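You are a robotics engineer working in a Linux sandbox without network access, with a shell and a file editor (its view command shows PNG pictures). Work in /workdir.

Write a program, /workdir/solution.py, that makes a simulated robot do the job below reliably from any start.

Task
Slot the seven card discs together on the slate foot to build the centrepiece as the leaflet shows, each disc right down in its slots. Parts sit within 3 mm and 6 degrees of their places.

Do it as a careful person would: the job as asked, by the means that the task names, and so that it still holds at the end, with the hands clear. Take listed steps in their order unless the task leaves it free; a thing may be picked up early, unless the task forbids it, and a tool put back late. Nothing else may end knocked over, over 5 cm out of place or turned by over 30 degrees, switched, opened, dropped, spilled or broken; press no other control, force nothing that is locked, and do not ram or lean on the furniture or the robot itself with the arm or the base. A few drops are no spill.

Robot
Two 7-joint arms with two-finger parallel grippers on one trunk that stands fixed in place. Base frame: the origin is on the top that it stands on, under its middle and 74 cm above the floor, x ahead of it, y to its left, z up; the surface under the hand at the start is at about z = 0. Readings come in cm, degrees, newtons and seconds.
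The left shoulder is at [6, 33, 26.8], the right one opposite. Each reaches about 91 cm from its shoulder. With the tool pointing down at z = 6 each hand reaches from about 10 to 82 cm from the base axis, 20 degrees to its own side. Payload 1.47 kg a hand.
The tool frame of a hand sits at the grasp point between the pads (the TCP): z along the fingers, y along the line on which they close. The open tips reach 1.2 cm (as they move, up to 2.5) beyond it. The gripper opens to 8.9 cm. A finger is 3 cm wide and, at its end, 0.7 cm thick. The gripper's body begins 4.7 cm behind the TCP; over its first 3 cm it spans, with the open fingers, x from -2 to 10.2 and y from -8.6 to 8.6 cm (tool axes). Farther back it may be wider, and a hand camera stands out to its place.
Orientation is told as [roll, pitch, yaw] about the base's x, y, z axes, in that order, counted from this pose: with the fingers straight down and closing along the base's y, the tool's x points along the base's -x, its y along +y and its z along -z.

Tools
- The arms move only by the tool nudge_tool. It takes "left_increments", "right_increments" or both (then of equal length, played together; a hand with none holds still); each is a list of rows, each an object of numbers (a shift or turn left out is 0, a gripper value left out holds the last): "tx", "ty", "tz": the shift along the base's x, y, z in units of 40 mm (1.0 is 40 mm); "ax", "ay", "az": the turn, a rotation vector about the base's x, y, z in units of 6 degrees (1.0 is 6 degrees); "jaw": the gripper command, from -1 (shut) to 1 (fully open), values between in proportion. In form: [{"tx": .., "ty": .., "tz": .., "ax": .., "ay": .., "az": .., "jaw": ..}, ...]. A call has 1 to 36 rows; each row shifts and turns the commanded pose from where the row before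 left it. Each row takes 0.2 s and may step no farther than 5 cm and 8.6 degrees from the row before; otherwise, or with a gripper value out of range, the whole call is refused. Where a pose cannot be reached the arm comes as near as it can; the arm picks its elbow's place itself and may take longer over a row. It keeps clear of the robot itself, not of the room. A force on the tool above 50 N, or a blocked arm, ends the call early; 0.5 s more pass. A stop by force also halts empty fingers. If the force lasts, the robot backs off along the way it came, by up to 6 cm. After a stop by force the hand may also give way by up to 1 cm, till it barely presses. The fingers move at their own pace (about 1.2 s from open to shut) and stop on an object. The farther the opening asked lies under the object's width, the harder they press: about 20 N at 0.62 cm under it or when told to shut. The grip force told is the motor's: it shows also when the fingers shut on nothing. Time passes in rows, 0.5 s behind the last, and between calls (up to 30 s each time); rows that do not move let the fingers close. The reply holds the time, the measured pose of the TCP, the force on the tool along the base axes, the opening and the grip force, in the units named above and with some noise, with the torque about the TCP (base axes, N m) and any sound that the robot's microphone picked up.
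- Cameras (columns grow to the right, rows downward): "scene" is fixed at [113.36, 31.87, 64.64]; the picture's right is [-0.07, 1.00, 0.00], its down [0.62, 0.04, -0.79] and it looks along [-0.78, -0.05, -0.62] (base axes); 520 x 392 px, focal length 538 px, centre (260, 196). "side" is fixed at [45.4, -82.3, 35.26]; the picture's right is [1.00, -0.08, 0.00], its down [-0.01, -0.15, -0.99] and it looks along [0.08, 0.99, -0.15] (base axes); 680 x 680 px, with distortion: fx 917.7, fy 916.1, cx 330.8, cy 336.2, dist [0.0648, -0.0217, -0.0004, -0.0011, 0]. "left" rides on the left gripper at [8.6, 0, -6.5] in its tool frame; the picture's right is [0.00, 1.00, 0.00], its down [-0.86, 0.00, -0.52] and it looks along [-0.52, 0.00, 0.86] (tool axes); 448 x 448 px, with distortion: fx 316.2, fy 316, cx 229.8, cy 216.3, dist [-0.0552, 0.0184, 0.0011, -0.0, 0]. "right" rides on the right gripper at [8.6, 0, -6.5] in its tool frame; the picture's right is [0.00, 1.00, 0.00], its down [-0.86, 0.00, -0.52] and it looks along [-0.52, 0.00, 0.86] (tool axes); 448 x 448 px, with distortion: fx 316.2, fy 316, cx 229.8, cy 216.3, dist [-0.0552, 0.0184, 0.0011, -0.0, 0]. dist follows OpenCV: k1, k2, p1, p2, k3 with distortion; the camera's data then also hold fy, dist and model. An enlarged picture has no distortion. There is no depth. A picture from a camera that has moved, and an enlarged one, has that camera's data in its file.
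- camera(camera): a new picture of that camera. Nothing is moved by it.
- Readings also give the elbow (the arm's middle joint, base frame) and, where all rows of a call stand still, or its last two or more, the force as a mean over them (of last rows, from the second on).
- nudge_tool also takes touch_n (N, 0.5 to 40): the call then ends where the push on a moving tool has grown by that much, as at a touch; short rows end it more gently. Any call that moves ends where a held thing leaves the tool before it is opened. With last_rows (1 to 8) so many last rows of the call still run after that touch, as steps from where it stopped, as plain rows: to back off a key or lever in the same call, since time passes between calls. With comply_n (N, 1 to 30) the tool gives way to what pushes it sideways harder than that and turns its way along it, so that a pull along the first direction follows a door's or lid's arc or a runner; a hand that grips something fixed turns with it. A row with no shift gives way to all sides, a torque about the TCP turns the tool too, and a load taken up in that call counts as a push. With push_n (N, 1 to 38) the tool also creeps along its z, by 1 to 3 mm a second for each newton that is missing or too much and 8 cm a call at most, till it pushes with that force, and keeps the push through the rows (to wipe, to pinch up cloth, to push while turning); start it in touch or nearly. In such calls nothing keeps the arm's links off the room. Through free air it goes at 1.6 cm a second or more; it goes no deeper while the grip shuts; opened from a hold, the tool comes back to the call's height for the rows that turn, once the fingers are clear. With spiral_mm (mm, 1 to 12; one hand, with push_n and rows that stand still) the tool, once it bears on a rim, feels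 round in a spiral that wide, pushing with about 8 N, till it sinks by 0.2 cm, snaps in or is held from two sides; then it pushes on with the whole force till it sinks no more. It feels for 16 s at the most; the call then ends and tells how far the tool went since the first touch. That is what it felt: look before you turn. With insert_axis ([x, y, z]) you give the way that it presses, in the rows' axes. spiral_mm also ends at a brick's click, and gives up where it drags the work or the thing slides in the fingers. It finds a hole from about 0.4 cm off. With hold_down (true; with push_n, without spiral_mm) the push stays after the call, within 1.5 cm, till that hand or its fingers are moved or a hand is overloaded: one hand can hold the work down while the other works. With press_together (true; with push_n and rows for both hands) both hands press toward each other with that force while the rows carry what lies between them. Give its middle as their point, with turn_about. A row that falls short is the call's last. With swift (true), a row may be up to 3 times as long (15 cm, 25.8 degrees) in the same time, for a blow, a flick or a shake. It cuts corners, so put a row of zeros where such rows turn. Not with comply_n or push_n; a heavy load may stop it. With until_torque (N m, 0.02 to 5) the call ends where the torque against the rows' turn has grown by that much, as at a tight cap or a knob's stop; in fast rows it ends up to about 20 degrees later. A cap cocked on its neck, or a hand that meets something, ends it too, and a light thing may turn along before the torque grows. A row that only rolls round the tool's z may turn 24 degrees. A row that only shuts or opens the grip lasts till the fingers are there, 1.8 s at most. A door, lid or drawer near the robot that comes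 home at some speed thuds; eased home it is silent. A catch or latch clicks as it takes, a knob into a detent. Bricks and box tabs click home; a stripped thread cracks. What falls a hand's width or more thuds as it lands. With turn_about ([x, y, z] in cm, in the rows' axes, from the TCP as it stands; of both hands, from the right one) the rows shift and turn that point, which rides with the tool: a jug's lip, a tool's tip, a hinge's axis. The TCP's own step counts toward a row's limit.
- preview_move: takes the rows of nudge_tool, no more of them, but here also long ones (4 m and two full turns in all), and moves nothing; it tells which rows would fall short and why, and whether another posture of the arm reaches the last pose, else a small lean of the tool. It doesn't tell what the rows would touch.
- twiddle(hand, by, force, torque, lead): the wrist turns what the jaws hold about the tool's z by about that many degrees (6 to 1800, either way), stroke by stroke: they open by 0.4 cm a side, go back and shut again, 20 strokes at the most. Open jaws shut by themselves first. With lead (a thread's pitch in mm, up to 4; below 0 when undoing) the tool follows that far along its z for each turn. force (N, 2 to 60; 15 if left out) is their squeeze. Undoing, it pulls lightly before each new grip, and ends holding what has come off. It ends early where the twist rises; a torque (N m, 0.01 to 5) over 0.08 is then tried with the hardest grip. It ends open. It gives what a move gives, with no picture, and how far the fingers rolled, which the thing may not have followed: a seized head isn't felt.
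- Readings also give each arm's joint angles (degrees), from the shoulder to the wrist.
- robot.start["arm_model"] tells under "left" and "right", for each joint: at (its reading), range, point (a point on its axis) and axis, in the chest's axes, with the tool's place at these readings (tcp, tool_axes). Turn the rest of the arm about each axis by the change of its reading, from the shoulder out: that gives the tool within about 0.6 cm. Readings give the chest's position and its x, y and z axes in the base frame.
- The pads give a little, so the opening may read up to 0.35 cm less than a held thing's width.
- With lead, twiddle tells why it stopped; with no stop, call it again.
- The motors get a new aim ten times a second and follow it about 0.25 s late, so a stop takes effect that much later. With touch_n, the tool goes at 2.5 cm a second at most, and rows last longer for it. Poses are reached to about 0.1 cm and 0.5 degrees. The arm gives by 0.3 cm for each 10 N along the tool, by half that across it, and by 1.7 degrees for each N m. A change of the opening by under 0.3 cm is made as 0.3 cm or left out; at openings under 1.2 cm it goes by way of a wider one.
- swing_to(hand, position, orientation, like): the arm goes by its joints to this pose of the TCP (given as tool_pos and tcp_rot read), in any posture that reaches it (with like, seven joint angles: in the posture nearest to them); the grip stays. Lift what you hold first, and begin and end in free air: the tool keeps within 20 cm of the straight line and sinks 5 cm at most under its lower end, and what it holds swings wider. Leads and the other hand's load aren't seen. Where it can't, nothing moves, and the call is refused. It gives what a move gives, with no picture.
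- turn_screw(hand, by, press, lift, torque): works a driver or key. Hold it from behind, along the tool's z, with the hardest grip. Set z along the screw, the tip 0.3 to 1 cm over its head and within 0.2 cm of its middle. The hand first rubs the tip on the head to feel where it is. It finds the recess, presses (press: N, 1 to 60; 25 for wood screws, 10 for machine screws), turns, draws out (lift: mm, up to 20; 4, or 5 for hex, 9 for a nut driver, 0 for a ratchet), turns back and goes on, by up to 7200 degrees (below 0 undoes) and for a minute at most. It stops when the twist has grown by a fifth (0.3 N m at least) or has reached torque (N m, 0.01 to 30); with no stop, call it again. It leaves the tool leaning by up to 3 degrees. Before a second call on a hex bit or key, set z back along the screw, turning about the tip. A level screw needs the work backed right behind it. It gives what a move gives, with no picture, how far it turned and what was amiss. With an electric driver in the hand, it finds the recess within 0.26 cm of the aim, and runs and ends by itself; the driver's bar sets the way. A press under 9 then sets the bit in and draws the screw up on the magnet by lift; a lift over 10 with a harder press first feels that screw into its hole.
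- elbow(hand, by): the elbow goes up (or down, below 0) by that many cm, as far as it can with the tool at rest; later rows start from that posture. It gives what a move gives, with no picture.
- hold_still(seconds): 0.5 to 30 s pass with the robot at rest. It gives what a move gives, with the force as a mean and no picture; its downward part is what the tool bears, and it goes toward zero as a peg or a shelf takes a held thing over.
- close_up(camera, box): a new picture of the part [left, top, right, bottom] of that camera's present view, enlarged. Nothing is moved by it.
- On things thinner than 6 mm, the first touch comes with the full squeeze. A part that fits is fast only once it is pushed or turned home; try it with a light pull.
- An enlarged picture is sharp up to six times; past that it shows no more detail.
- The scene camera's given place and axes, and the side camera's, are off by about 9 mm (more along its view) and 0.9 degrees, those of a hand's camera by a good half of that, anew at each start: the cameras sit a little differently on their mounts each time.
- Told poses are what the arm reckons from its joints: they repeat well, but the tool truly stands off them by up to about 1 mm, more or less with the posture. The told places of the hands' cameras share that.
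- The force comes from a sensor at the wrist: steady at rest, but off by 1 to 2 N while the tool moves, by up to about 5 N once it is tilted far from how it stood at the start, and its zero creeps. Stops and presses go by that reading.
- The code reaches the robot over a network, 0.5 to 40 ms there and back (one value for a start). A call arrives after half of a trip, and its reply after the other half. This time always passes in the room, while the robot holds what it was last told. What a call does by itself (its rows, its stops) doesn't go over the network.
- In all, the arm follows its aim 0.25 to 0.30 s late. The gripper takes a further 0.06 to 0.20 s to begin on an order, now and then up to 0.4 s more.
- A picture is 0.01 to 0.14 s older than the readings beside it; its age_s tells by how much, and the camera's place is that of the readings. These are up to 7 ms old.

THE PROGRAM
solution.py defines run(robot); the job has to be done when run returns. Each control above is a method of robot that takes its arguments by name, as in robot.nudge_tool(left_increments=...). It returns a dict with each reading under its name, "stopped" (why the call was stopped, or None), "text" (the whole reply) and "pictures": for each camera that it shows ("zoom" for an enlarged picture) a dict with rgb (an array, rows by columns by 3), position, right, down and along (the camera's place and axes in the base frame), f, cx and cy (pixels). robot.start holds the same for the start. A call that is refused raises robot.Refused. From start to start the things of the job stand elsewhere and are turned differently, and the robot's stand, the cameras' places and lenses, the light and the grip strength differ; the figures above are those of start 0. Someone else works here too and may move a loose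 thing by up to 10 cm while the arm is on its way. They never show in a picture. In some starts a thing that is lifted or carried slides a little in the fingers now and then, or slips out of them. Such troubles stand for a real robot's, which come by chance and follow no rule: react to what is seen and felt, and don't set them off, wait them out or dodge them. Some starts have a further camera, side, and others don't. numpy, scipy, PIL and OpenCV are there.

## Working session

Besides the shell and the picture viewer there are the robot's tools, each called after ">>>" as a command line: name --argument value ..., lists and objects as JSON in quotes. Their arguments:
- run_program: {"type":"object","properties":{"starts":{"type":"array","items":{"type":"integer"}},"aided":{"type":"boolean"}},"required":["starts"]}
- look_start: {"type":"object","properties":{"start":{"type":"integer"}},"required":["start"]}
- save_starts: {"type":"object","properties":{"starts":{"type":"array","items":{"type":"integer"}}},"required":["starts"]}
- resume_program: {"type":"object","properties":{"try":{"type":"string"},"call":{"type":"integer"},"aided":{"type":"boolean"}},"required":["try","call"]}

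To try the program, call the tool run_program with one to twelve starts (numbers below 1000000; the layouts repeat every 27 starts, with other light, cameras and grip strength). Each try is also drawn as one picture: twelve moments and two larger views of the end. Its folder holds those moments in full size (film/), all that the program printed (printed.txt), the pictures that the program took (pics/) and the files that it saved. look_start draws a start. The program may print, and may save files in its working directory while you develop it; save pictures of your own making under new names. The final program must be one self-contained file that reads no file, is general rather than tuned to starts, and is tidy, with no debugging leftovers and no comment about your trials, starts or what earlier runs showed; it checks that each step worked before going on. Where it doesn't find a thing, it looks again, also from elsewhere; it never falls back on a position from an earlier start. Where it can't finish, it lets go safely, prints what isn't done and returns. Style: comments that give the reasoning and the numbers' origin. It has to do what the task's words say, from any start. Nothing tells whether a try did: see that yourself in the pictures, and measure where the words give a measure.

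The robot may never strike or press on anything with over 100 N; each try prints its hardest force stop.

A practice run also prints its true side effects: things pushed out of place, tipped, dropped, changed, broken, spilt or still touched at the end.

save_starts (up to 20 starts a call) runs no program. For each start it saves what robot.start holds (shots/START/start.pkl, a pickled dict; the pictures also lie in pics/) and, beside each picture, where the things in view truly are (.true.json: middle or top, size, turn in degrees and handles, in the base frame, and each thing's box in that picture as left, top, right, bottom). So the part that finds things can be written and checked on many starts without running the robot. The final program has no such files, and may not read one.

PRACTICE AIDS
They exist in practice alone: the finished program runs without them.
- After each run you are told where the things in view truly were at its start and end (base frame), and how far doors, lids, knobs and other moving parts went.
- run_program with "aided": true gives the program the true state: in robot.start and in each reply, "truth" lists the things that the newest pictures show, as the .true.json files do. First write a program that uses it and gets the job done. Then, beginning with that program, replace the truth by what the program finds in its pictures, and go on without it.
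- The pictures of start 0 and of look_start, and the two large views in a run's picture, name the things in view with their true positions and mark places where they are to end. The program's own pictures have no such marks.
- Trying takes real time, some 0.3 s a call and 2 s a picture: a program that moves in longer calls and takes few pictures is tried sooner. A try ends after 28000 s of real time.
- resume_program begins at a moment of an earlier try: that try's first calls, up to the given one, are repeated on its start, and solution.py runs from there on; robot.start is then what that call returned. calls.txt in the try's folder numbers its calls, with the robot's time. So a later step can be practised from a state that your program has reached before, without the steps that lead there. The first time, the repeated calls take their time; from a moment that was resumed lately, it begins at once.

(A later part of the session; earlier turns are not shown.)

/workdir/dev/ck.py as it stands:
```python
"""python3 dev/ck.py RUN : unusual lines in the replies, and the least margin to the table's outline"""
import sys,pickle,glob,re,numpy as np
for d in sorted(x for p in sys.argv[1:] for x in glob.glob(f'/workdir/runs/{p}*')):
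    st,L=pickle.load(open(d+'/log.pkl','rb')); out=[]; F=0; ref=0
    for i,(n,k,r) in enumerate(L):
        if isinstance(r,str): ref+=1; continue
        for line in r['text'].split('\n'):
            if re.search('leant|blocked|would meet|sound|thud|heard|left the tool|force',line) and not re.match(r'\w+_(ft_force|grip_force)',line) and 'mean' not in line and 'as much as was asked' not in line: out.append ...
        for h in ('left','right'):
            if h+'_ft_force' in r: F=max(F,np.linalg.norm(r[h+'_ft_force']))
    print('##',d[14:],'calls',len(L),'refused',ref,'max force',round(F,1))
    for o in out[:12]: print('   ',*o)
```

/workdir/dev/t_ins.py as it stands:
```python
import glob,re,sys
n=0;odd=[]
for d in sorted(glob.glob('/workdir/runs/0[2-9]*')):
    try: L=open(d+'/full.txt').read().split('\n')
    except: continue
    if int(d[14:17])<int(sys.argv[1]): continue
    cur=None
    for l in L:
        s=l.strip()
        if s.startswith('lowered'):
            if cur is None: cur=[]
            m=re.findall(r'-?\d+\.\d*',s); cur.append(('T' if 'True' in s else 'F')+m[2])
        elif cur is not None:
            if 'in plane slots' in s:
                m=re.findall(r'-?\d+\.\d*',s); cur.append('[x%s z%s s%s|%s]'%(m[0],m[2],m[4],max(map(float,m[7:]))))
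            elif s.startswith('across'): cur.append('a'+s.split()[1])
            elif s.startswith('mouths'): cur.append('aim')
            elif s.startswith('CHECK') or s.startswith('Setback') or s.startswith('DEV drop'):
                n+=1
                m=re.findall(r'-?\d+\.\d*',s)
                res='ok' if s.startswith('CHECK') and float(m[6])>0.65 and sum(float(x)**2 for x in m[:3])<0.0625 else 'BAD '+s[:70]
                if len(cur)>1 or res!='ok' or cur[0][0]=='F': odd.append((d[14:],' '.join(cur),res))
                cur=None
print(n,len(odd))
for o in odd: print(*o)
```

>>> run_program --starts '[11,22,25,1,23,7,19,6]' --aided true

```text
start 11: the program ran to its end; ended at 415 s after 303 calls; force stops 0; side effects: none; picture: runs/040_start11/film.png
truly, at the start (base frame, cm): slate foot middle [52.6, 28.8, 2.8], turned 66.0 degrees; slotted disc middle [38.0, 16.8, 4.2], turned 23.0 degrees; slotted disc middle [62.4, 48.2, 4.2], turned 57.0 degrees; slotted disc middle [35.8, 21.9, 4.2], turned 23.0 degrees; slotted disc middle [71.7, 42.3, 4.2], turned 57.0 degrees; slotted disc middle [40.2, 11.8, 4.2], turned 23.0 degrees; slotted disc middle [67.0, 45.3, 4.2], turned 57.0 degrees; slotted disc middle [33.6, 26.9, 4.2], turned 23.0 degrees; leaflet middle [44.4, 57.1, 13.3], turned 33.0 degrees; disc rack middle [37.0, 19.4, 0.8], turned 23.0 degrees; disc rack middle [67.1, 45.4, 0.8], turned 57.0 degrees
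truly, at the end (base frame, cm): slate foot middle [52.6, 28.7, 2.8], turned 66.0 degrees; slotted disc middle [51.8, 26.9, 5.6], turned -24.0 degrees; slotted disc middle [53.4, 30.6, 5.6], turned -24.0 degrees; slotted disc middle [50.8, 29.6, 9.2], turned 66.0 degrees; slotted disc middle [54.4, 28.0, 9.2], turned 67.0 degrees; slotted disc middle [51.8, 26.9, 12.8], turned -24.0 degrees; slotted disc middle [53.4, 30.6, 12.8], turned -24.0 degrees; slotted disc middle [52.6, 28.8, 16.8], turned 67.0 degrees; disc rack middle [67.1, 45.3, 0.8], turned 58.0 degrees; disc rack middle [37.0, 19.4, 0.8], turned 23.0 degrees; leaflet middle [44.4, 57.1, 13.3], turned 33.0 degrees
DONE 415.1
calls 303 cpu 43

start 22: the program ran to its end; ended at 467 s after 338 calls; force stops 0; side effects: none; picture: runs/040_start22/film.png
truly, at the start (base frame, cm): slate foot middle [43.8, 30.3, 2.8], turned 50.0 degrees; slotted disc middle [31.0, 13.5, 4.2], turned 31.0 degrees; slotted disc middle [55.7, 49.7, 4.2], turned 11.0 degrees; slotted disc middle [28.1, 18.2, 4.2], turned 31.0 degrees; slotted disc middle [57.7, 38.8, 4.2], turned 11.0 degrees; slotted disc middle [33.9, 8.9, 4.2], turned 31.0 degrees; slotted disc middle [56.7, 44.3, 4.2], turned 11.0 degrees; slotted disc middle [25.2, 22.9, 4.2], turned 31.0 degrees; leaflet middle [29.3, 56.6, 13.3], turned 55.0 degrees; disc rack middle [56.8, 44.3, 0.8], turned 11.0 degrees; disc rack middle [29.7, 16.0, 0.8], turned 31.0 degrees
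truly, at the end (base frame, cm): slate foot middle [43.8, 30.3, 2.8], turned 50.0 degrees; slotted disc middle [45.2, 31.8, 5.6], turned -40.0 degrees; slotted disc middle [42.6, 28.7, 5.6], turned -40.0 degrees; slotted disc middle [42.3, 31.6, 9.2], turned 49.0 degrees; slotted disc middle [45.4, 29.0, 9.2], turned 50.0 degrees; slotted disc middle [42.6, 28.8, 12.8], turned -41.0 degrees; slotted disc middle [45.2, 31.8, 12.8], turned -40.0 degrees; slotted disc middle [43.9, 30.3, 16.8], turned 50.0 degrees; leaflet middle [29.3, 56.6, 13.3], turned 55.0 degrees; disc rack middle [56.8, 44.3, 0.8], turned 11.0 degrees; disc rack middle [29.7, 15.9, 0.8], turned 32.0 degrees
DONE 466.7
calls 338 cpu 50

start 25: the program ran to its end; ended at 582 s after 403 calls; force stops 0; side effects: none; picture: runs/040_start25/film.png
truly, at the start (base frame, cm): slate foot middle [19.6, -11.4, 2.8], turned -71.0 degrees; slotted disc middle [17.3, 13.0, 4.2], turned -95.0 degrees; slotted disc middle [27.9, -24.7, 4.2], turned -64.0 degrees; slotted disc middle [22.7, 12.5, 4.2], turned -95.0 degrees; slotted disc middle [18.0, -29.5, 4.2], turned -64.0 degrees; slotted disc middle [11.8, 13.5, 4.2], turned -95.0 degrees; slotted disc middle [23.0, -27.1, 4.2], turned -64.0 degrees; slotted disc middle [28.2, 12.1, 4.2], turned -95.0 degrees; leaflet middle [53.1, -3.9, 13.3], turned -89.0 degrees; disc rack middle [23.0, -27.2, 0.8], turned -64.0 degrees; disc rack middle [20.0, 12.7, 0.8], turned -95.0 degrees
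truly, at the end (base frame, cm): slate foot middle [19.6, -11.4, 2.8], turned -70.0 degrees; slotted disc middle [18.9, -9.5, 5.6], turned -160.0 degrees; slotted disc middle [20.3, -13.3, 5.6], turned 20.0 degrees; slotted disc middle [21.5, -10.7, 9.2], turned -70.0 degrees; slotted disc middle [17.7, -12.1, 9.2], turned 110.0 degrees; slotted disc middle [18.9, -9.5, 12.8], turned -160.0 degrees; slotted disc middle [20.3, -13.3, 12.8], turned 20.0 degrees; slotted disc middle [19.6, -11.4, 16.8], turned 110.0 degrees; disc rack middle [23.1, -27.2, 0.8], turned -64.0 degrees; leaflet middle [53.1, -3.9, 13.3], turned -89.0 degrees; disc rack middle [20.0, 12.7, 0.8], turned -95.0 degrees
Setback: the left hand cannot work there
DEV at call 196 274.9
DONE 582.0
calls 403 cpu 67

start 1: the program ran to its end; ended at 537 s after 369 calls; force stops 0; side effects: none; picture: runs/040_start1/film.png
truly, at the start (base frame, cm): slate foot middle [20.8, -27.2, 2.8], turned -69.0 degrees; slotted disc middle [1.1, -18.0, 4.2], turned -50.0 degrees; slotted disc middle [35.8, -31.1, 4.2], turned -26.0 degrees; slotted disc middle [5.3, -14.5, 4.2], turned -50.0 degrees; slotted disc middle [31.0, -41.0, 4.2], turned -26.0 degrees; slotted disc middle [-3.1, -21.6, 4.2], turned -50.0 degrees; slotted disc middle [33.4, -36.1, 4.2], turned -26.0 degrees; slotted disc middle [9.5, -10.9, 4.2], turned -50.0 degrees; leaflet middle [43.9, -9.0, 13.3], turned -34.0 degrees; disc rack middle [33.5, -36.1, 0.8], turned -26.0 degrees; window handle middle [34.3, -90.0, 28.7], turned to 0.0 degrees (shut 0.0, open 90.0)
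truly, at the end (base frame, cm): slate foot middle [20.8, -27.2, 2.8], turned -69.0 degrees; slotted disc middle [21.6, -29.1, 5.6], turned -159.0 degrees; slotted disc middle [20.2, -25.3, 5.6], turned -159.0 degrees; slotted disc middle [22.7, -26.5, 9.2], turned -69.0 degrees; slotted disc middle [19.0, -27.9, 9.2], turned 111.0 degrees; slotted disc middle [21.6, -29.1, 12.8], turned -159.0 degrees; slotted disc middle [20.2, -25.4, 12.8], turned 20.0 degrees; slotted disc middle [20.8, -27.2, 16.8], turned -70.0 degrees; disc rack middle [33.5, -36.1, 0.8], turned -26.0 degrees; leaflet middle [43.9, -9.0, 13.3], turned -34.0 degrees; disc rack middle [3.3, -16.3, 0.8], turned -49.0 degrees
truly, parts that move: window handle turns from 0 (shut) to 90 (open) degrees: 0 at the start, 0 to 0 on the way, 0 at the end
DONE 536.9
calls 369 cpu 69

start 23: the program ran to its end; ended at 488 s after 349 calls; force stops 0; side effects: none; picture: runs/040_start23/film.png
truly, at the start (base frame, cm): slate foot middle [18.2, -3.0, 2.8], turned -96.0 degrees; slotted disc middle [21.5, 10.3, 4.2], turned -91.0 degrees; slotted disc middle [20.4, -22.3, 4.2], turned -95.0 degrees; slotted disc middle [27.0, 10.2, 4.2], turned -91.0 degrees; slotted disc middle [9.4, -21.3, 4.2], turned -95.0 degrees; slotted disc middle [16.0, 10.4, 4.2], turned -91.0 degrees; slotted disc middle [14.9, -21.8, 4.2], turned -95.0 degrees; slotted disc middle [32.5, 10.1, 4.2], turned -91.0 degrees; leaflet middle [51.5, -12.5, 13.3], turned -106.0 degrees; disc rack middle [24.3, 10.1, 0.8], turned -91.0 degrees; disc rack middle [14.9, -21.9, 0.8], turned -95.0 degrees
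truly, at the end (base frame, cm): slate foot middle [18.2, -3.0, 2.8], turned -96.0 degrees; slotted disc middle [17.9, -5.0, 5.6], turned -6.0 degrees; slotted disc middle [18.3, -1.0, 5.6], turned -6.0 degrees; slotted disc middle [20.1, -3.2, 9.2], turned -96.0 degrees; slotted disc middle [16.1, -2.8, 9.2], turned 84.0 degrees; slotted disc middle [18.3, -1.0, 12.8], turned -6.0 degrees; slotted disc middle [17.9, -5.0, 12.8], turned 174.0 degrees; slotted disc middle [18.1, -3.0, 16.8], turned -96.0 degrees; disc rack middle [24.3, 10.1, 0.8], turned -91.0 degrees; leaflet middle [51.5, -12.5, 13.3], turned -106.0 degrees; disc rack middle [15.0, -21.9, 0.8], turned -95.0 degrees
DONE 487.9
calls 349 cpu 56

start 7: the program ran to its end; ended at 582 s after 419 calls; force stops 0; side effects: none; picture: runs/040_start7/film.png
truly, at the start (base frame, cm): slate foot middle [13.9, 1.9, 2.8], turned -74.0 degrees; slotted disc middle [23.1, 15.4, 4.2], turned -86.0 degrees; slotted disc middle [20.6, -16.3, 4.2], turned -84.0 degrees; slotted disc middle [28.6, 15.8, 4.2], turned -86.0 degrees; slotted disc middle [9.7, -17.5, 4.2], turned -84.0 degrees; slotted disc middle [17.7, 15.0, 4.2], turned -86.0 degrees; slotted disc middle [15.1, -16.9, 4.2], turned -84.0 degrees; slotted disc middle [34.1, 16.2, 4.2], turned -86.0 degrees; leaflet middle [51.7, 4.6, 13.3], turned -90.0 degrees; disc rack middle [25.9, 15.5, 0.8], turned -86.0 degrees; disc rack middle [15.2, -17.0, 0.8], turned -84.0 degrees
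truly, at the end (base frame, cm): slate foot middle [13.9, 1.9, 2.8], turned -74.0 degrees; slotted disc middle [13.4, 3.8, 5.6], turned 16.0 degrees; slotted disc middle [14.4, 0.0, 5.6], turned 16.0 degrees; slotted disc middle [15.8, 2.4, 9.2], turned -74.0 degrees; slotted disc middle [12.0, 1.3, 9.2], turned 106.0 degrees; slotted disc middle [13.3, 3.8, 12.8], turned 15.0 degrees; slotted disc middle [14.4, 0.0, 12.8], turned 16.0 degrees; slotted disc middle [13.9, 1.9, 16.8], turned -74.0 degrees; disc rack middle [25.9, 15.5, 0.8], turned -86.0 degrees; disc rack middle [15.2, -17.0, 0.8], turned -84.0 degrees; leaflet middle [51.7, 4.6, 13.3], turned -90.0 degrees
Setback: a green disc has slipped out of the fingers
DEV at call 251 355.9
DONE 582.5
calls 419 cpu 76

start 19: the program ran to its end; ended at 454 s after 334 calls; force stops 0; side effects: none; picture: runs/040_start19/film.png
truly, at the start (base frame, cm): slate foot middle [23.5, -26.4, 2.8], turned -10.0 degrees; slotted disc middle [8.3, -16.5, 4.2], turned -24.0 degrees; slotted disc middle [44.4, -42.1, 4.2], turned -57.0 degrees; slotted disc middle [10.5, -11.5, 4.2], turned -24.0 degrees; slotted disc middle [35.2, -48.2, 4.2], turned -57.0 degrees; slotted disc middle [6.0, -21.5, 4.2], turned -24.0 degrees; slotted disc middle [39.8, -45.1, 4.2], turned -57.0 degrees; slotted disc middle [12.8, -6.5, 4.2], turned -24.0 degrees; leaflet middle [45.6, -12.4, 13.3], turned -46.0 degrees; disc rack middle [39.8, -45.2, 0.8], turned -57.0 degrees; window handle middle [41.4, -97.0, 28.7], turned to 0.0 degrees (shut 0.0, open 90.0)
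truly, at the end (base frame, cm): slate foot middle [23.5, -26.4, 2.8], turned -10.0 degrees; slotted disc middle [25.5, -26.7, 5.6], turned -100.0 degrees; slotted disc middle [21.5, -26.0, 5.6], turned 80.0 degrees; slotted disc middle [23.8, -24.4, 9.2], turned -10.0 degrees; slotted disc middle [23.2, -28.4, 9.2], turned -10.0 degrees; slotted disc middle [21.5, -26.0, 12.8], turned -100.0 degrees; slotted disc middle [25.5, -26.7, 12.8], turned 81.0 degrees; slotted disc middle [23.5, -26.4, 16.8], turned -10.0 degrees; leaflet middle [45.6, -12.4, 13.3], turned -46.0 degrees; disc rack middle [9.5, -14.1, 0.8], turned -24.0 degrees; disc rack middle [39.9, -45.2, 0.8], turned -57.0 degrees
truly, parts that move: window handle turns from 0 (shut) to 90 (open) degrees: 0 at the start, 0 to 0 on the way, 0 at the end
DONE 454.2
calls 334 cpu 51

start 6: the program ran to its end; ended at 429 s after 300 calls; force stops 0; side effects: none; picture: runs/040_start6/film.png
truly, at the start (base frame, cm): slate foot middle [48.0, 34.8, 2.8], turned 21.0 degrees; slotted disc middle [41.7, 16.3, 4.2], turned 58.0 degrees; slotted disc middle [55.6, 47.6, 4.2], turned 41.0 degrees; slotted disc middle [37.0, 19.2, 4.2], turned 58.0 degrees; slotted disc middle [62.8, 39.3, 4.2], turned 41.0 degrees; slotted disc middle [46.4, 13.4, 4.2], turned 58.0 degrees; slotted disc middle [59.2, 43.4, 4.2], turned 41.0 degrees; slotted disc middle [32.4, 22.1, 4.2], turned 58.0 degrees; leaflet middle [37.0, 61.4, 13.3], turned 41.0 degrees; disc rack middle [39.4, 17.9, 0.8], turned 58.0 degrees; disc rack middle [59.3, 43.5, 0.8], turned 41.0 degrees
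truly, at the end (base frame, cm): slate foot middle [48.0, 34.8, 2.8], turned 21.0 degrees; slotted disc middle [49.9, 35.5, 5.6], turned -69.0 degrees; slotted disc middle [46.2, 34.1, 5.6], turned -69.0 degrees; slotted disc middle [47.3, 36.7, 9.2], turned 21.0 degrees; slotted disc middle [48.7, 32.9, 9.2], turned 21.0 degrees; slotted disc middle [49.9, 35.5, 12.8], turned 111.0 degrees; slotted disc middle [46.2, 34.1, 12.8], turned -69.0 degrees; slotted disc middle [48.1, 34.8, 16.8], turned 21.0 degrees; disc rack middle [39.4, 17.9, 0.8], turned 58.0 degrees; disc rack middle [59.3, 43.5, 0.8], turned 41.0 degrees; leaflet middle [37.0, 61.4, 13.3], turned 41.0 degrees
DONE 428.9
calls 300 cpu 44
```

```bash
cd /workdir; ls; wc -l src/*.py; cat dev/mk.sh; cat dev/tail.py; python3 dev/ck.py 040; python3 dev/t_ins.py 40
```

```text
dev
old
pics
runs
shots
snaps
solution.py
src
start0
view
    99 src/a_head.py
   290 src/b_shapes.py
   127 src/c_arm.py
   205 src/d_fit.py
   173 src/e_plan.py
   306 src/f_body.py
   237 src/g_find.py
   109 src/h_measure.py
   192 src/i_holds.py
   697 src/j_job.py
  2435 total
cd /workdir; cat src/*.py dev/tail.py > solution.py
[ -n "$1" ] && echo "DROPS = '$1'.split(','); SETBACKS = 36" >> solution.py
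python3 -c "import solution"


# ---- development only
import pickle, traceback, os, time
np.set_printoptions(precision=2, suppress=True, linewidth=170, legacy='1.25')
SHOTS = []
VERBOSE = os.environ.get('DRAW') or os.environ.get('V')
_print = print
LOG = []
def print(*a):
    line = ' '.join(str(x) for x in a); LOG.append(line)
    if VERBOSE or line.startswith(('Setback', 'DONE', 'Not', 'Trace', 'calls', 'DEV')): _print(line[:2500 if line.startswith('Trace') else 200])
def draw(view,parts,others=(),scale=1.5):
    im=cv2.resize(view.rgb[:,:,::-1],None,fx=scale,fy=scale,interpolation=cv2.INTER_CUBIC)
    for i,(plate,T) in enumerate(parts):
        pts,n=view.edges(plate,T,[*parts[:i],*parts[i+1:],*others])
        px=view.project(carry(T,pts)); o,w=view.nearest_edge(px,n,2)
        for p,oo,ww in zip(px,o,w):
            cv2.circle(im,tuple(np.rint(((p+0.5)*scale-0.5)*8).astype(int)),7,(0,255,0) if ww>0.1 and abs(oo)<1.3 else (0,0,255),-1,cv2.LINE_AA,3)
    return im
def debug(tag, fit, T, more=""):
    n=len(SHOTS); SHOTS.append(tag)
    print(f"[{n}]", tag, T[:3, 3], np.round(angles(T), 1), "support", [round(float(fit.support(view=k)), 2) for k in range(len(fit.views))], len(fit.weights), more)
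    if os.environ.get('DRAW'):
        im=np.hstack([cv2.resize(draw(v, fit.parts(fit.x), fit.others),(672,672)) for v in fit.views])
        cv2.putText(im,f"{n} {tag}",(5,22),0,0.8,(0,255,255),2)
        cv2.imwrite(f"/workdir/view/dbg_{n:03d}.jpg", im)
def debug_trace(trace, T):
    n=len(SHOTS); SHOTS.append('trace'); print(f"[{n}] trace")
    if os.environ.get('DRAW'):
        g=cv2.cvtColor(((trace.gain+1)*127).astype(np.uint8),cv2.COLOR_GRAY2BGR)
        for p in trace.view.project(carry(T, ring(RADIUS, 60))): cv2.circle(g,tuple(np.clip(np.rint(p),-99,999).astype(int)),1,(0,0,255),-1)
        im=cv2.resize(np.hstack([trace.view.rgb[:,:,::-1],g]),(1344,672)); cv2.putText(im,f"{n} trace",(5,22),0,0.8,(0,255,255),2)
        cv2.imwrite(f"/workdir/view/dbg_{n:03d}.jpg", im)
class Recorder:
    def __init__(s, robot):
        s.robot, s.start, s.Refused, s.log = robot, robot.start, robot.Refused, []
    def __getattr__(s, name):
        def call(**k):
            try:
                r = getattr(s.robot, name)(**k)
            except s.Refused as e:
                s.log.append((name, k, str(e))); print("   REFUSED", name, e); raise
            q = dict(r); q['pictures'] = {c: {a: b for a, b in p.items() if a != 'rgb'} for c, p in r.get('pictures', {}).items()}
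            s.log.append((name, k, q))
            if r.get('stopped') and not k.get('touch_n'): print("   STOPPED", len(s.log), name, r['stopped'])
            if name == 'swing_to':
                d = np.array(r[k['hand'] + '_joint angles']) - k['like']
                if np.abs(d).max() > 12: print("   swing off", len(s.log), np.round(k['like']), d.round())
            return r
        return call
_run = run
def run(robot):
    rec = Recorder(robot); t0 = time.process_time()
    _take_in = Job.take_in
    def take_in(self, trouble):
        print("DEV at call", len(rec.log), self.body.readings['time']); _take_in(self, trouble)
    Job.take_in = take_in
    if DROPS: install_drops(rec)
    try:
        resume(rec).build() if RESTORE else _run(rec)
    except Exception:
        print(traceback.format_exc())
    finally:
        st = dict(robot.start); st['pictures'] = {c: {a: b for a, b in p.items() if a != 'rgb'} for c, p in st['pictures'].items()}
        pickle.dump((st, rec.log), open('log.pkl', 'wb'))
        print("calls", len(rec.log), "cpu", round(time.process_time() - t0))
        open('full.txt', 'w').write('\n'.join(LOG) + '\n')
DROPS = RESTORE = False
def resume(rec):
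    import base64, zlib
    st, s = pickle.loads(zlib.decompress(base64.b64decode(RESTORE))); now = rec.start; rec.start = st
    job = Job(rec); b = job.body; b.readings.update(now); b.table = s['table']; b.camera_errors = s['errors']; job.lost = []
    for h in HANDS: b.arms[h].cover(GAP)
    for kind, name, T, discs in s['things']:
        if kind == 'Stray':
            t = Stray(Part(DISC[discs[0][0]], None, discs[0][0]), T[:3, 3], T); t.parts[0].place = discs[0][1]; b.things.append(t); continue
        t = next(t for t in b.things if t.name == name); t.T = T
        for x in t.discs(): t.remove(x)
        t.parts += [Part(DISC[c], p, c) for c, p in discs]
        for x in t.discs(): job.looks[x] = [{c: 100 * (c != x.colour) for c in CARDS}]
    goal, step = len(job.tower.discs()) + 1, job.step
    job.step = lambda: (len(job.tower.discs()) < goal or job.tower.unchecked()) and step()
    return job
def install_drops(rec):
    rng = np.random.default_rng(int(abs(hash(rec.start['pictures']['scene']['rgb'].sum())) % 2**31))
    state = {'mode': None, 'done': []}
    def drop(body, hand):
        _print("DEV drop", state['mode'], body.load.disc.colour, (body.tool(hand) @ body.load.place)[:3, 3], "call", len(rec.log)); LOG.append("DEV drop " + state['mode'])
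        state['mode'] = None
        rec.nudge_tool(**{hand + "_increments": [{"jaw": 2 * 0.9 / 8.9 - 1}]})
        body.call("nudge_tool", **{hand + "_increments": [{"jaw": -1.0}]})
    _lift_off, _swing, _lower = Job.lift_off, Body.swing, Job.lower
    def lift_off(self):
        load = self.body.load
        if load.disc not in state['done'] and not load.by_rim:
            state['done'].append(load.disc); state['mode'] = rng.choice(DROPS)
        if state['mode'] == 'rack':
            self.body.move(load.hand, pose(*rng.normal(0, 0.15, 2), rng.uniform(2.5, 8)) @ self.body.tool(load.hand)); drop(self.body, load.hand)
        _lift_off(self)
    def swing(self, hand, goal):
        if state['mode'] == 'swing' and self.load and self.load.hand == hand:
            q = self.planner(hand).way(self.joints(hand), goal)[0]
            q = self.joints(hand) + (q - self.joints(hand)) * rng.uniform(0.2, 0.85)
            _swing(self, hand, q); drop(self, hand)
        _swing(self, hand, goal)
    def lower(self, berth, touch):
        if state['mode'] == 'tower':
            self.body.move(self.body.load.hand, pose(*rng.normal(0, 0.3, 2), rng.uniform(0, 4)) @ self.body.tool(self.body.load.hand)); drop(self.body, self.body.load.hand)
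        return _lower(self, berth, touch)
    Job.lift_off, Body.swing, Job.lower = lift_off, swing, lower
## 040_start1 calls 369 refused 5 max force 6.1
## 040_start11 calls 303 refused 0 max force 1.3
## 040_start19 calls 334 refused 0 max force 1.8
## 040_start22 calls 338 refused 0 max force 2.3
## 040_start23 calls 349 refused 4 max force 1.7
## 040_start25 calls 403 refused 1 max force 5.1
## 040_start6 calls 300 refused 0 max force 1.1
## 040_start7 calls 419 refused 15 max force 2.8
    251 stopped in row 2 (left hand): the held thing left the tool; the commanded pose is now the measured one
56 4
040_start1 T0.77 [x0.24 z2.63 s-179.1|0.79] a0.81 [x0.25 z2.66 s-179.2|0.69] F-0.03 ok
040_start19 T0.67 [x-0.07 z2.78 s-178.2|0.64] a0.67 [x-0.06 z2.49 s179.7|0.91] T0.29 ok
040_start25 T0.83 [x0.07 z2.55 s-179.3|0.78] a0.86 [x0.05 z2.6 s-178.9|0.69] F-0.03 ok
040_start7 T0.88 [x0.12 z3.3 s-179.1|0.79] a0.89 [x0.08 z3.31 s-179.7|0.9] T0.04 ok
```

```bash
cd /workdir; cat src/a_head.py src/b_shapes.py src/c_arm.py
```

```text
"""Build the slotted-disc centrepiece on its slate foot.

Lengths are in cm, angles in degrees, poses are 4x4 matrices in the robot's base frame.
"""
import contextlib
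import heapq
import itertools
import math
from collections import namedtuple

import cv2
import numpy as np
from scipy.optimize import least_squares, linear_sum_assignment
from scipy.spatial import ConvexHull, HalfspaceIntersection
from scipy.spatial.distance import cdist
from scipy.spatial.transform import Rotation

HANDS = ("left", "right")
RANDOM = np.random.default_rng(0)


class Trouble(Exception):
    """A step that did not work out."""


class NoWay(Trouble):
    """An arm cannot get to where it is wanted."""


class Bump(Trouble):
    """An arm has met something where the way should have been clear."""


class Missing(Trouble):
    """A thing has to be looked for again."""

    def __init__(self, thing, why="is not where it was"):
        super().__init__(f"the {thing.name} {why}")
        self.thing = thing


class Astray(Trouble):
    """A disc is neither in its rack, nor in the fingers, nor in its seat."""

    def __init__(self, disc, near, how):
        super().__init__(f"a {disc.colour} disc {how}")
        self.disc, self.near = disc, near


# ---------------------------------------------------------------- poses

def pose(x=0.0, y=0.0, z=0.0, yaw=0.0, spin=0.0, lean=0.0):
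    """A shift, then turns about z (yaw), the new x (lean) and the new y (spin)."""
    T = np.eye(4)
    T[:3, :3] = Rotation.from_euler("ZXY", [yaw, lean, spin], degrees=True).as_matrix()
    T[:3, 3] = x, y, z
    return T


def angles(T):
    """The yaw, spin and lean of a pose."""
    yaw, lean, spin = Rotation.from_matrix(T[:3, :3]).as_euler("ZXY", degrees=True)
    return yaw, spin, lean


def twist(v):
    """The pose for a shift v[:3] and a rotation vector v[3:]."""
    T = np.eye(4)
    T[:3, :3] = cv2.Rodrigues(np.radians(np.asarray(v[3:], float)))[0]
    T[:3, 3] = v[:3]
    return T


def rotvec(R):
    return Rotation.from_matrix(R[:3, :3]).as_rotvec(degrees=True)


def apart(A, B):
    """By how many degrees two poses are turned against each other."""
    return np.linalg.norm(rotvec(A @ inv(B)))


def inv(T):
    return np.linalg.inv(T)


def carry(T, points):
    return np.asarray(points, float) @ T[:3, :3].T + T[:3, 3]


def unit(v):
    return v / np.maximum(np.linalg.norm(v, axis=-1, keepdims=True), 1e-12)


def wrap(angle, period=360.0):
    return (angle + period / 2) % period - period / 2


DOWN = np.diag([-1.0, 1.0, -1.0, 1.0])      # the tool's axes at roll = pitch = yaw = 0


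# ---------------------------------------------------------------- the parts' shapes

# Sizes of the kit, measured in enlarged pictures.
RADIUS, THICK = 3.5, 0.25       # a disc; the foot's two brass fins are halves of one
HALF_SPAN = 2.0                 # a slot's distance from the disc's upright middle line
ROOTS = {HALF_SPAN: 1.8, 0.0: 2.2}      # how far from the disc's level middle line a slot ends, by its place
SLOT_HALF = 0.15
FLARE_HALF, FLARE_DEPTH = 0.30, 0.33
FOOT_RADIUS, FOOT_TOP = 6.0, 2.0
RACK_WIDTH, RACK_TOP, RACK_PITCH, RACK_END = 7.0, 1.6, 5.5, 2.0
RACK_DISC_Z = 4.2               # height of a disc's middle while it stands in a rack


class Plate:
    """An outline in the x-z plane, anticlockwise, made thick along y."""

    def __init__(self, outline, thick, spacing=0.12):
        self.half = thick / 2
        a = np.array(outline, float)
        step = np.roll(a, -1, 0) - a
        ahead = np.insert(unit(step), 1, 0, axis=1)
        across = np.array([0.0, 1.0, 0.0])
        outward = np.cross(across, ahead)
        edges = []              # point, direction, the two faces that meet there, whether they form a corner
        for i, (x, z) in enumerate(a):
            count = max(1, round(math.hypot(*step[i]) / spacing))
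            for s, side in itertools.product((np.arange(count) + 0.5) / count, (-1, 1)):
                point = x + s * step[i, 0], side * self.half, z + s * step[i, 1]
                edges.append((point, ahead[i], side * across, outward[i], True))
            count = max(2, round(thick / spacing))
            for s in (np.arange(count) + 1.0) / (count + 1) - 0.5:
                edges.append(((x, s * thick, z), across, outward[i - 1], outward[i], outward[i - 1] @ outward[i] < 0.9))
        self.points, self.directions, self.face_a, self.face_b, self.sharp = (np.array(e) for e in zip(*edges))
        self.low, self.high = np.insert(a.min(0), 1, -self.half), np.insert(a.max(0), 1, self.half)
        self.cell = np.ptp(a, axis=0).max() / 700
        self.solid = np.zeros((702, 702), np.uint8)
        cv2.fillPoly(self.solid, [np.rint((a - a.min(0)) / self.cell).astype(np.int32)], 1)
        self.solid = cv2.erode(self.solid, np.ones((3, 3)))

    def hides(self, eye, points):
        """Which points lie behind this plate as seen from the eye (all in the plate's frame)."""
        ray = points - eye
        ray[np.abs(ray) < 1e-9] = 1e-9
        ends = (self.low + 0.005 - eye) / ray, (self.high - 0.005 - eye) / ray
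        enter = np.maximum(np.minimum(*ends).max(1), 0)
        leave = np.minimum(np.maximum(*ends).min(1), 1 - 0.03 / np.linalg.norm(ray, axis=1))
        hidden = enter < leave
        t = np.linspace(enter[hidden], leave[hidden], 9)
        at = np.rint((eye + t[..., None] * ray[hidden] - self.low) / self.cell).astype(int)
        hidden[hidden] = self.solid[at[..., 2], at[..., 0]].any(0)
        return hidden

    def showing(self, eye):
        """Which edge points lie on an outline or on a corner that faces the eye."""
        a, b = (np.sum((eye - self.points) * face, 1) > 0 for face in (self.face_a, self.face_b))
        return (a != b) | (a & self.sharp)


def rim(x):
    """Height of a disc's rim above its middle at x."""
    return math.sqrt(RADIUS ** 2 - x * x)


def half_outline(slots):
    """The upper half of a disc, from right to left, with a flared slot at each x in slots."""
    def arc(x0, x1):
        a0, a1 = math.acos(x0 / RADIUS), math.acos(x1 / RADIUS)
        return [(RADIUS * math.cos(a), RADIUS * math.sin(a)) for a in np.linspace(a0, a1, 2 + int((a1 - a0) / 0.04))]

    points, start = [], RADIUS
    for x in sorted(slots, reverse=True):
        neck = rim(x) - FLARE_DEPTH
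        walls = []
        for side in (1, -1):
            wall = [(x + side * SLOT_HALF, ROOTS[abs(x)]), (x + side * SLOT_HALF, neck)]
            # The flare widens until it meets the rim, or else goes on straight up to it.
            flare = np.linspace(wall[1], (x + side * FLARE_HALF, rim(x)), 60)
            end_x, end_z = flare[np.hypot(*flare.T) < RADIUS][-1]
            if rim(end_x) - end_z > 0.02:
                wall.append((end_x, end_z))
            walls.append(wall + [(end_x, rim(end_x))])
        points += arc(start, walls[0][-1][0])[:-1] + walls[0][::-1] + walls[1][:-1]
        start = walls[1][-1][0]
    return points + arc(start, -RADIUS)


def disc_plate(top_slots):
    lower = [(-x, -z) for x, z in half_outline((-HALF_SPAN, HALF_SPAN))]
    return Plate(half_outline(top_slots)[:-1] + lower[:-1], THICK)


def box_plate(x0, x1, z0, z1, thick, spacing=0.3):
    return Plate([(x0, z0), (x1, z0), (x1, z1), (x0, z1)], thick, spacing)


def round_plate(radius, thick, spacing):
    a = np.linspace(0, 2 * math.pi, round(2 * math.pi * radius / spacing), endpoint=False)
    return Plate(radius * np.c_[np.cos(a), np.sin(a)], thick, spacing)


PAIR = (-HALF_SPAN, HALF_SPAN)
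DISC = {"pink": disc_plate(PAIR), "grey": disc_plate(PAIR), "green": disc_plate((0.0,)), "gold": disc_plate(())}
FIN = Plate(half_outline(PAIR), THICK)
BLANK = round_plate(RADIUS, THICK, 0.14)        # a disc without slots, for when its spin is not known
SLATE = round_plate(FOOT_RADIUS, FOOT_TOP, 0.6)

LEVELS = ("pink", "pink", "grey", "grey", "green", "green", "gold")      # the leaflet's order
LEAFLET_WIDTH, LEAFLET_TOP = 42.0, 26.5
LEAFLET_FRONT, LEAFLET_RIDGE, LEAFLET_BACK = -9.65, 3.75, 9.65          # along its y; it faces -y


def seats():
    """Where the discs belong, in the foot's frame: each level across the last, root on root."""
    found, z = [], FOOT_TOP
    for level in range(3):
        z += 2 * ROOTS[HALF_SPAN]
        found += [pose(z=z, yaw=90 * (level + 1)) @ pose(y=side) for side in PAIR]
    return found + [pose(z=z + ROOTS[0] + ROOTS[HALF_SPAN])]


def symmetries(colour):
    """The turns that leave a disc as it was; pink and grey ones are slotted alike above and below."""
    flips = [pose(), pose(yaw=180)]
    return flips + [flip @ pose(spin=180) for flip in flips if colour in ("pink", "grey")]


# A solid is a pose with half sizes: three for a box, or radius and half thickness for a cylinder along y.
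DISC_SOLID = (RADIUS, THICK / 2)


def upright(x, y, radius, height):
    """A cylinder that stands on the table."""
    return pose(x, y, height / 2, lean=90), (radius, height / 2)


def grown(solids, margin):
    return [(T, np.add(half, margin)) for T, half in solids]


def distance(points, solids):
    """How far points lie from the nearest solid; below 0 inside one."""
    found = np.full(points.shape[:-1], np.inf)
    for T, half in solids:
        offsets = np.abs((points - T[:3, 3]) @ T[:3, :3])
        if len(half) == 2:
            offsets = np.stack([np.hypot(offsets[..., 0], offsets[..., 2]), offsets[..., 1]], axis=-1)
        beyond = offsets - half
        found = np.minimum(found, np.linalg.norm(np.maximum(beyond, 0), axis=-1) + np.minimum(beyond.max(-1), 0))
    return found


def ring(radius, count, y=0.0):
    """Points on a circle about y."""
    a = np.arange(count) * 2 * math.pi / count
    return np.c_[radius * np.sin(a), np.full(count, y), radius * np.cos(a)]


def corners(solids):
    """Points that span the solids."""
    signs = np.array(list(itertools.product((-1, 1), repeat=3)))
    return np.vstack([carry(T, signs * half if len(half) == 3 else np.vstack([ring(half[0], 20, y) for y in (-half[1], half[1])]))
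                      for T, half in solids])


class Part:
    """A plate that belongs to a thing."""

    def __init__(self, plate, place, colour=None):
        self.plate, self.place, self.colour = plate, place, colour


class Thing:
    """Something that stands on the table; T is its pose, or None while that is not known."""

    def __init__(self, name, parts, bodies=(), screens=()):
        self.name, self.parts, self.T = name, parts, None
        self.bodies = bodies        # (place, half sizes, paint) of the solids that are no discs
        self.screens = list(screens)    # parts that hide others, but whose own edges are too faint or unsure to go by

    def laid_out(self, T=None):
        return [(part.plate, (self.T if T is None else T) @ part.place) for part in self.parts]

    def plates(self, without=None):
        return [(part.plate, self.T @ part.place) for part in self.parts + self.screens if part is not without]

    def discs(self):
        return [part for part in self.parts + self.screens if part.colour]

    def remove(self, disc):
        self.parts, self.screens = ([part for part in parts if part is not disc] for parts in (self.parts, self.screens))

    def painted_solids(self, T=None, without=None):
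        own = [*self.bodies, *((disc.place, DISC_SOLID, disc.colour) for disc in self.discs() if disc is not without)]
        return [((self.T if T is None else T) @ place, half, paint) for place, half, paint in own]

    def solids(self, T=None, without=None):
        return [solid[:2] for solid in self.painted_solids(T, without)]

    def outline(self):
        """Boxes round the parts whose edges are fitted."""
        return [(T @ pose(*(plate.high + plate.low) / 2), (plate.high - plate.low) / 2) for plate, T in self.laid_out()]

    def top(self):
        return corners(self.solids())[:, 2].max()

    def ledges(self):
        """Poses along its low edges that a disc can lean on, with x pointing outwards."""
        return []


class Tower(Thing):
    """The foot and the discs that are on it so far."""

    least_support = 0.55        # the share of its edges that a picture has to show if it is there

    def __init__(self):
        fins = [Part(FIN, pose(y=side, z=FOOT_TOP)) for side in PAIR]
        slate = Part(SLATE, pose(z=FOOT_TOP / 2, lean=90))
        bodies = [(fin.place, DISC_SOLID, "brass") for fin in fins] + [(slate.place, (FOOT_RADIUS, FOOT_TOP / 2), "slate")]
        super().__init__("foot", fins, bodies, [slate])

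    def ledges(self):
        return [self.T @ pose(yaw=yaw) @ pose(FOOT_RADIUS, 0, FOOT_TOP) for yaw in range(0, 360, 20)]

    def put_on(self, disc, seat):
        """A new disc only counts as a screen, until it is seen to be seated."""
        disc.place = seat
        self.screens.append(disc)

    def unchecked(self):
        return [part for part in self.screens if part.colour]

    def free_seats(self):
        """The empty seats of the lowest level that has any."""
        empty = [seat for seat in seats() if all(np.linalg.norm((seat - disc.place)[:3, 3]) > 1 for disc in self.discs())]
        return [seat for seat in empty if seat[2, 3] < empty[0][2, 3] + 1]

    def bearers(self, seat):
        """The two parts that a seat rests on."""
        return [part for part in self.parts if part.place[2, 3] < seat[2, 3] - 1][-2:]


class Rack(Thing):
    """A board with a row of grooves, along its y, for the discs."""

    least_support = 0.4         # the board's own edges are faint

    def __init__(self, count):
        self.length = RACK_PITCH * (count - 1) + 2 * RACK_END
        board = Part(box_plate(-RACK_WIDTH / 2, RACK_WIDTH / 2, 0, RACK_TOP, self.length), pose())
        # Until their colours are known the discs are taken as plain ones.
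        discs = [Part(DISC["gold"], pose(y=RACK_PITCH * (i - (count - 1) / 2), z=RACK_DISC_Z), "gold") for i in range(count)]
        super().__init__(f"rack for {count}", [board] + discs,
                         [(pose(z=RACK_TOP / 2), (RACK_WIDTH / 2, self.length / 2, RACK_TOP / 2), "wood")])

    def ledges(self):
        span = self.length / 2 - RACK_END - RACK_PITCH / 2
        half = [pose(RACK_WIDTH / 2, y, RACK_TOP) for y in np.arange(-span, span + 1, RACK_PITCH / 2)]
        half.append(pose(0, self.length / 2, RACK_TOP, 90))
        return [self.T @ pose(yaw=yaw) @ ledge for yaw in (0, 180) for ledge in half]


class Leaflet(Thing):
    """A card folded like a tent."""

    def __init__(self):
        side = [(LEAFLET_FRONT, 0), (LEAFLET_BACK, 0), (LEAFLET_RIDGE, LEAFLET_TOP)]
        # Two panels, each taken 2 cm thicker and larger than it is, as its place is only known roughly.
        panels = [(pose(y=(foot + LEAFLET_RIDGE) / 2, z=LEAFLET_TOP / 2,
                        lean=math.degrees(math.atan2(foot - LEAFLET_RIDGE, LEAFLET_TOP))),
                   (LEAFLET_WIDTH / 2 + 1, 1, math.hypot(foot - LEAFLET_RIDGE, LEAFLET_TOP) / 2 + 1), "paper")
                  for foot in (LEAFLET_FRONT, LEAFLET_BACK)]
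        super().__init__("leaflet", [Part(Plate(side, LEAFLET_WIDTH, 1.0), pose(yaw=90))], panels)


class Stray(Thing):
    """A disc that has got loose; it may lie, lean or stand anyhow."""

    def __init__(self, disc, near, T=None):
        disc.place = pose()
        super().__init__(f"loose {disc.colour} disc", [disc])
        self.near, self.T = near, T     # near: where it was last known to be


def seated(disc, offset):
    """Whether a disc's pose in a seat's frame is within the task's 3 mm and 6 degrees, less what pictures may be off."""
    turned = min(apart(offset, same) for same in symmetries(disc.colour))
    return np.linalg.norm(offset[:3, 3]) < 0.25 and turned < 5


# ---------------------------------------------------------------- the arms' geometry

def balls(a, b, radius, count):
    """Spheres (x, y, z, radius) strung from a to b."""
    return [(*p, radius) for p in np.linspace(a, b, count)]


# Points on the seven joint axes and the TCP, from the shoulder, with all joints at zero
# (robot.start["arm_model"] turned back to zero).  Joints 1, 3, 5, 7 then turn about z and
# the others about y; the left arm is the right one's mirror image.
JOINTS = np.array([[0, 0, 0], [0, 0, 0], [0, 0, 29.3], [5.25, 0, 29.3],
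                   [-2.5, 0, 63.55], [-2.5, 0, 63.55], [-10.1, 0, 73.25]])
TCP_AT_ZERO = pose(-10.1, 0, 88.24, yaw=180)
# Spheres that cover the column and links 1 to 6 in that posture, sized from the arm's outlines in pictures.
LINK_BALLS = [balls((0, 0, -20), (0, 0, -11), 5.0, 3) + [(0, 0, -26.8, 7.0), (-6.5, 0, -23.5, 3.0)],
              [(0, 0, -6.5, 5.2), (0, -2.3, 0, 5.4)],
              balls((0, 7.5, 0), (0, 7.5, 11.3), 5.4, 3) + balls((0, 0, 10), (0, 0, 18), 5.0, 2),
              [(0, 1, 26, 5.0), (5.25, 2.3, 29.3, 5.2)],
              balls((5.25, -6.6, 29.3), (-2.5, -6.6, 37.5), 5.0, 3) + [(-2.5, -5, 44, 4.8)] + balls((-2.5, 0, 40), (-2.5, 0, 47), 4.8, 2),
              [(-2.5, -2.5, 52, 4.3), (-2.5, -5, 57.5, 4.0), (-2.5, -4.8, 63.5, 4.4)],
              balls((-2.5, 0.7, 63.5), (-10.1, 0.7, 63.5), 4.5, 2) + [(-10.1, 0, 69, 4.3)]]
# The same in the tool's frame: gripper body, camera and its stalk, and the box opposite.
PALM_BALLS = (balls((0, -2, -9), (0, 2, -9), 3.8, 2) + [(0, 0, -14, 4.5)]
              + [(9.7, 0, -7.6, 2.3), (6, 0, -10.5, 1.5), (-4.7, 0, -11, 2.5)])
LOAD_BALL = (0, 0, 3.0, 4.2)      # the fingers and a disc, even one that has slid down by 1
# The trunk between the arms, in the base frame: socket, bracket and the mast leaning back.
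TRUNK_BALLS = np.array([(0, 0, 3, 5), (0, 0, 8, 4.5), (5.3, 0, 11.3, 2.8), (-5, 0, 12, 4.5)]
                       + balls((-1, 0, 14), (-16, 0, 80), 2.5, 14))
FULL_OPENING = 8.9


def tip_reach(opening):
    """How far the fingertips lie beyond the TCP: on their 5.5 cm links they go from 1.2 (open) to 2.5."""
    return 1.2 + math.sqrt(5.5 ** 2 - (3.55 - (FULL_OPENING - opening) / 2) ** 2) - 4.2


def hand_balls(opening):
    """Spheres that cover a hand closely, for work between the discs: tips, pads, finger roots, links and palm."""
    tip, pad = tip_reach(opening), opening / 2
    finger = [(x, pad + radius, tip - back, radius)
              for radius, backs, count in ((0.4, (0.4, 1.0), 5), (0.85, (1.9, 2.8), 3), (1.4, (4.4,), 2))
              for back in backs for x in np.linspace(-1, 1, count) * max(1.55 - radius, 0.5)]
    finger += balls((0, pad + 2.4, tip - 6.1), (0, 3.5, -9), 2.0, 3)[:2]
    return np.array(finger + [(x, -y, z, radius) for x, y, z, radius in finger] + PALM_BALLS)


def turn(axis, degrees):
    """Rotation matrices about x, y or z (axis 0, 1, 2) for an array of angles."""
    K = np.cross(np.eye(3), np.eye(3)[axis])
    a = np.radians(degrees)[..., None, None]
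    return np.eye(3) + np.sin(a) * K + (1 - np.cos(a)) * (K @ K)


class Arm:
    """Forward and inverse kinematics of one arm, for many postures at once."""

    def __init__(self, model, chest):
        self.low, self.high = np.array(model["range"]).T
        self.shoulder = np.add(chest, model["point"][0])
        self.mirror = np.sign(model["axis"][0][2])
        self.signs = np.where(np.arange(7) % 2, 1.0, self.mirror)
        self.cover(FULL_OPENING)

    def cover(self, opening):
        """Lay out the spheres for this opening; the last one takes in the fingers and a disc in them."""
        knuckle = opening / 2 + 2.6
        links = LINK_BALLS + [PALM_BALLS + balls((0, -knuckle, -4.7), (0, knuckle, -4.7), 2.2, 2) + [LOAD_BALL]]
        self.link = np.array([i for i, link in enumerate(links) for _ in link])
        self.local = np.array([(x, y * self.mirror, z, 1) for link in links for x, y, z, _ in link])
        self.radii = np.array([ball[3] for link in links for ball in link])

    def frames(self, q):
        """Poses of the column, links 1 to 6 and the tool: (postures, 8, 4, 4)."""
        q = np.atleast_2d(q) * self.signs
        T = np.tile(pose(*self.shoulder), (len(q), 8, 1, 1))
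        for i in range(7):
            step = np.tile(np.eye(4), (len(q), 1, 1))
            step[:, :3, :3] = turn(1 if i % 2 else 2, q[:, i])
            step[:, :3, 3] = JOINTS[i] - step[:, :3, :3] @ JOINTS[i]
            T[:, i + 1] = T[:, i] @ step
        T[:, 7] = T[:, 7] @ TCP_AT_ZERO
        return T

    def tool(self, q):
        return self.frames(q)[0, 7]

    def centres(self, q):
        """Where the covering spheres are: (postures, spheres, 3)."""
        return np.einsum("nsij,sj->nsi", self.frames(q)[:, self.link, :3], self.local)

    def postures(self, T):
        """All postures that put the tool at T, with joint 7 as the free parameter."""
        q7 = np.arange(-170.0, 170.0, 0.5)
        R6 = (T @ inv(TCP_AT_ZERO))[:3, :3] @ turn(2, -q7)
        wrist = T[:3, 3] - self.shoulder - R6 @ (TCP_AT_ZERO[:3, 3] - JOINTS[4])
        upper, fore = JOINTS[3], JOINTS[4] - JOINTS[3]
        with np.errstate(invalid="ignore"):
            # The wrist's distance from the shoulder fixes the elbow's bend.
            cos = (np.sum(wrist ** 2, 1) - upper @ upper - fore @ fore) / (2 * math.hypot(*upper) * math.hypot(*fore))
            q4 = np.degrees(np.arccos(cos) + math.atan2(upper[0], upper[2]) - math.atan2(fore[0], fore[2]))
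            # The line from shoulder to wrist, seen from link 4 and from link 6, gives joints 5 and 6.
            v = turn(1, -q4) @ upper + fore
            w = np.einsum("nji,nj->ni", R6, wrist)
            bend = np.degrees(np.arcsin(-w[:, 1] / v[:, 0]))
        found = []
        for q5 in (bend, wrap(180 - bend)):
            q6 = wrap(np.degrees(np.arctan2(np.cos(np.radians(q5)) * v[:, 0], v[:, 2]) - np.arctan2(w[:, 0], w[:, 2])))
            R3 = R6 @ turn(1, -q6) @ turn(2, -q5) @ turn(1, -q4)
            for s in (1, -1):
                q1 = np.degrees(np.arctan2(s * R3[:, 1, 2], s * R3[:, 0, 2]))
                q2 = s * np.degrees(np.arccos(np.clip(R3[:, 2, 2], -1, 1)))
                q3 = np.degrees(np.arctan2(s * R3[:, 2, 1], -s * R3[:, 2, 0]))
                found.append(np.c_[q1, q2, q3, q4, q5, q6, q7] * self.signs)
        q = np.vstack(found)
        return q[np.all((q > self.low + 3) & (q < self.high - 3), axis=1)]

    def strain(self, q):
        """How awkward postures are: twisted out of the upright plane, stretched, or near a joint's stop.

        A hand that is folded back meets the forearm from about -50 degrees of joint 6 on.
        """
        twisted = np.abs(q[:, 2]) / 15 + np.abs(wrap(q[:, 4], 180)) / 15 + 3 * (np.abs(q[:, 4]) > 90)
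        stretched = np.maximum(50 - q[:, 3], 0) ** 2 / 150 + np.maximum(-15 - q[:, 5], 0) ** 2 / 15
        cramped = np.sum(np.maximum(30 - np.minimum(q - self.low, self.high - q), 0) ** 2, 1) / 150
        return twisted + stretched + cramped + np.maximum(np.abs(q[:, 6]) - 90, 0) ** 2 / 1000
```

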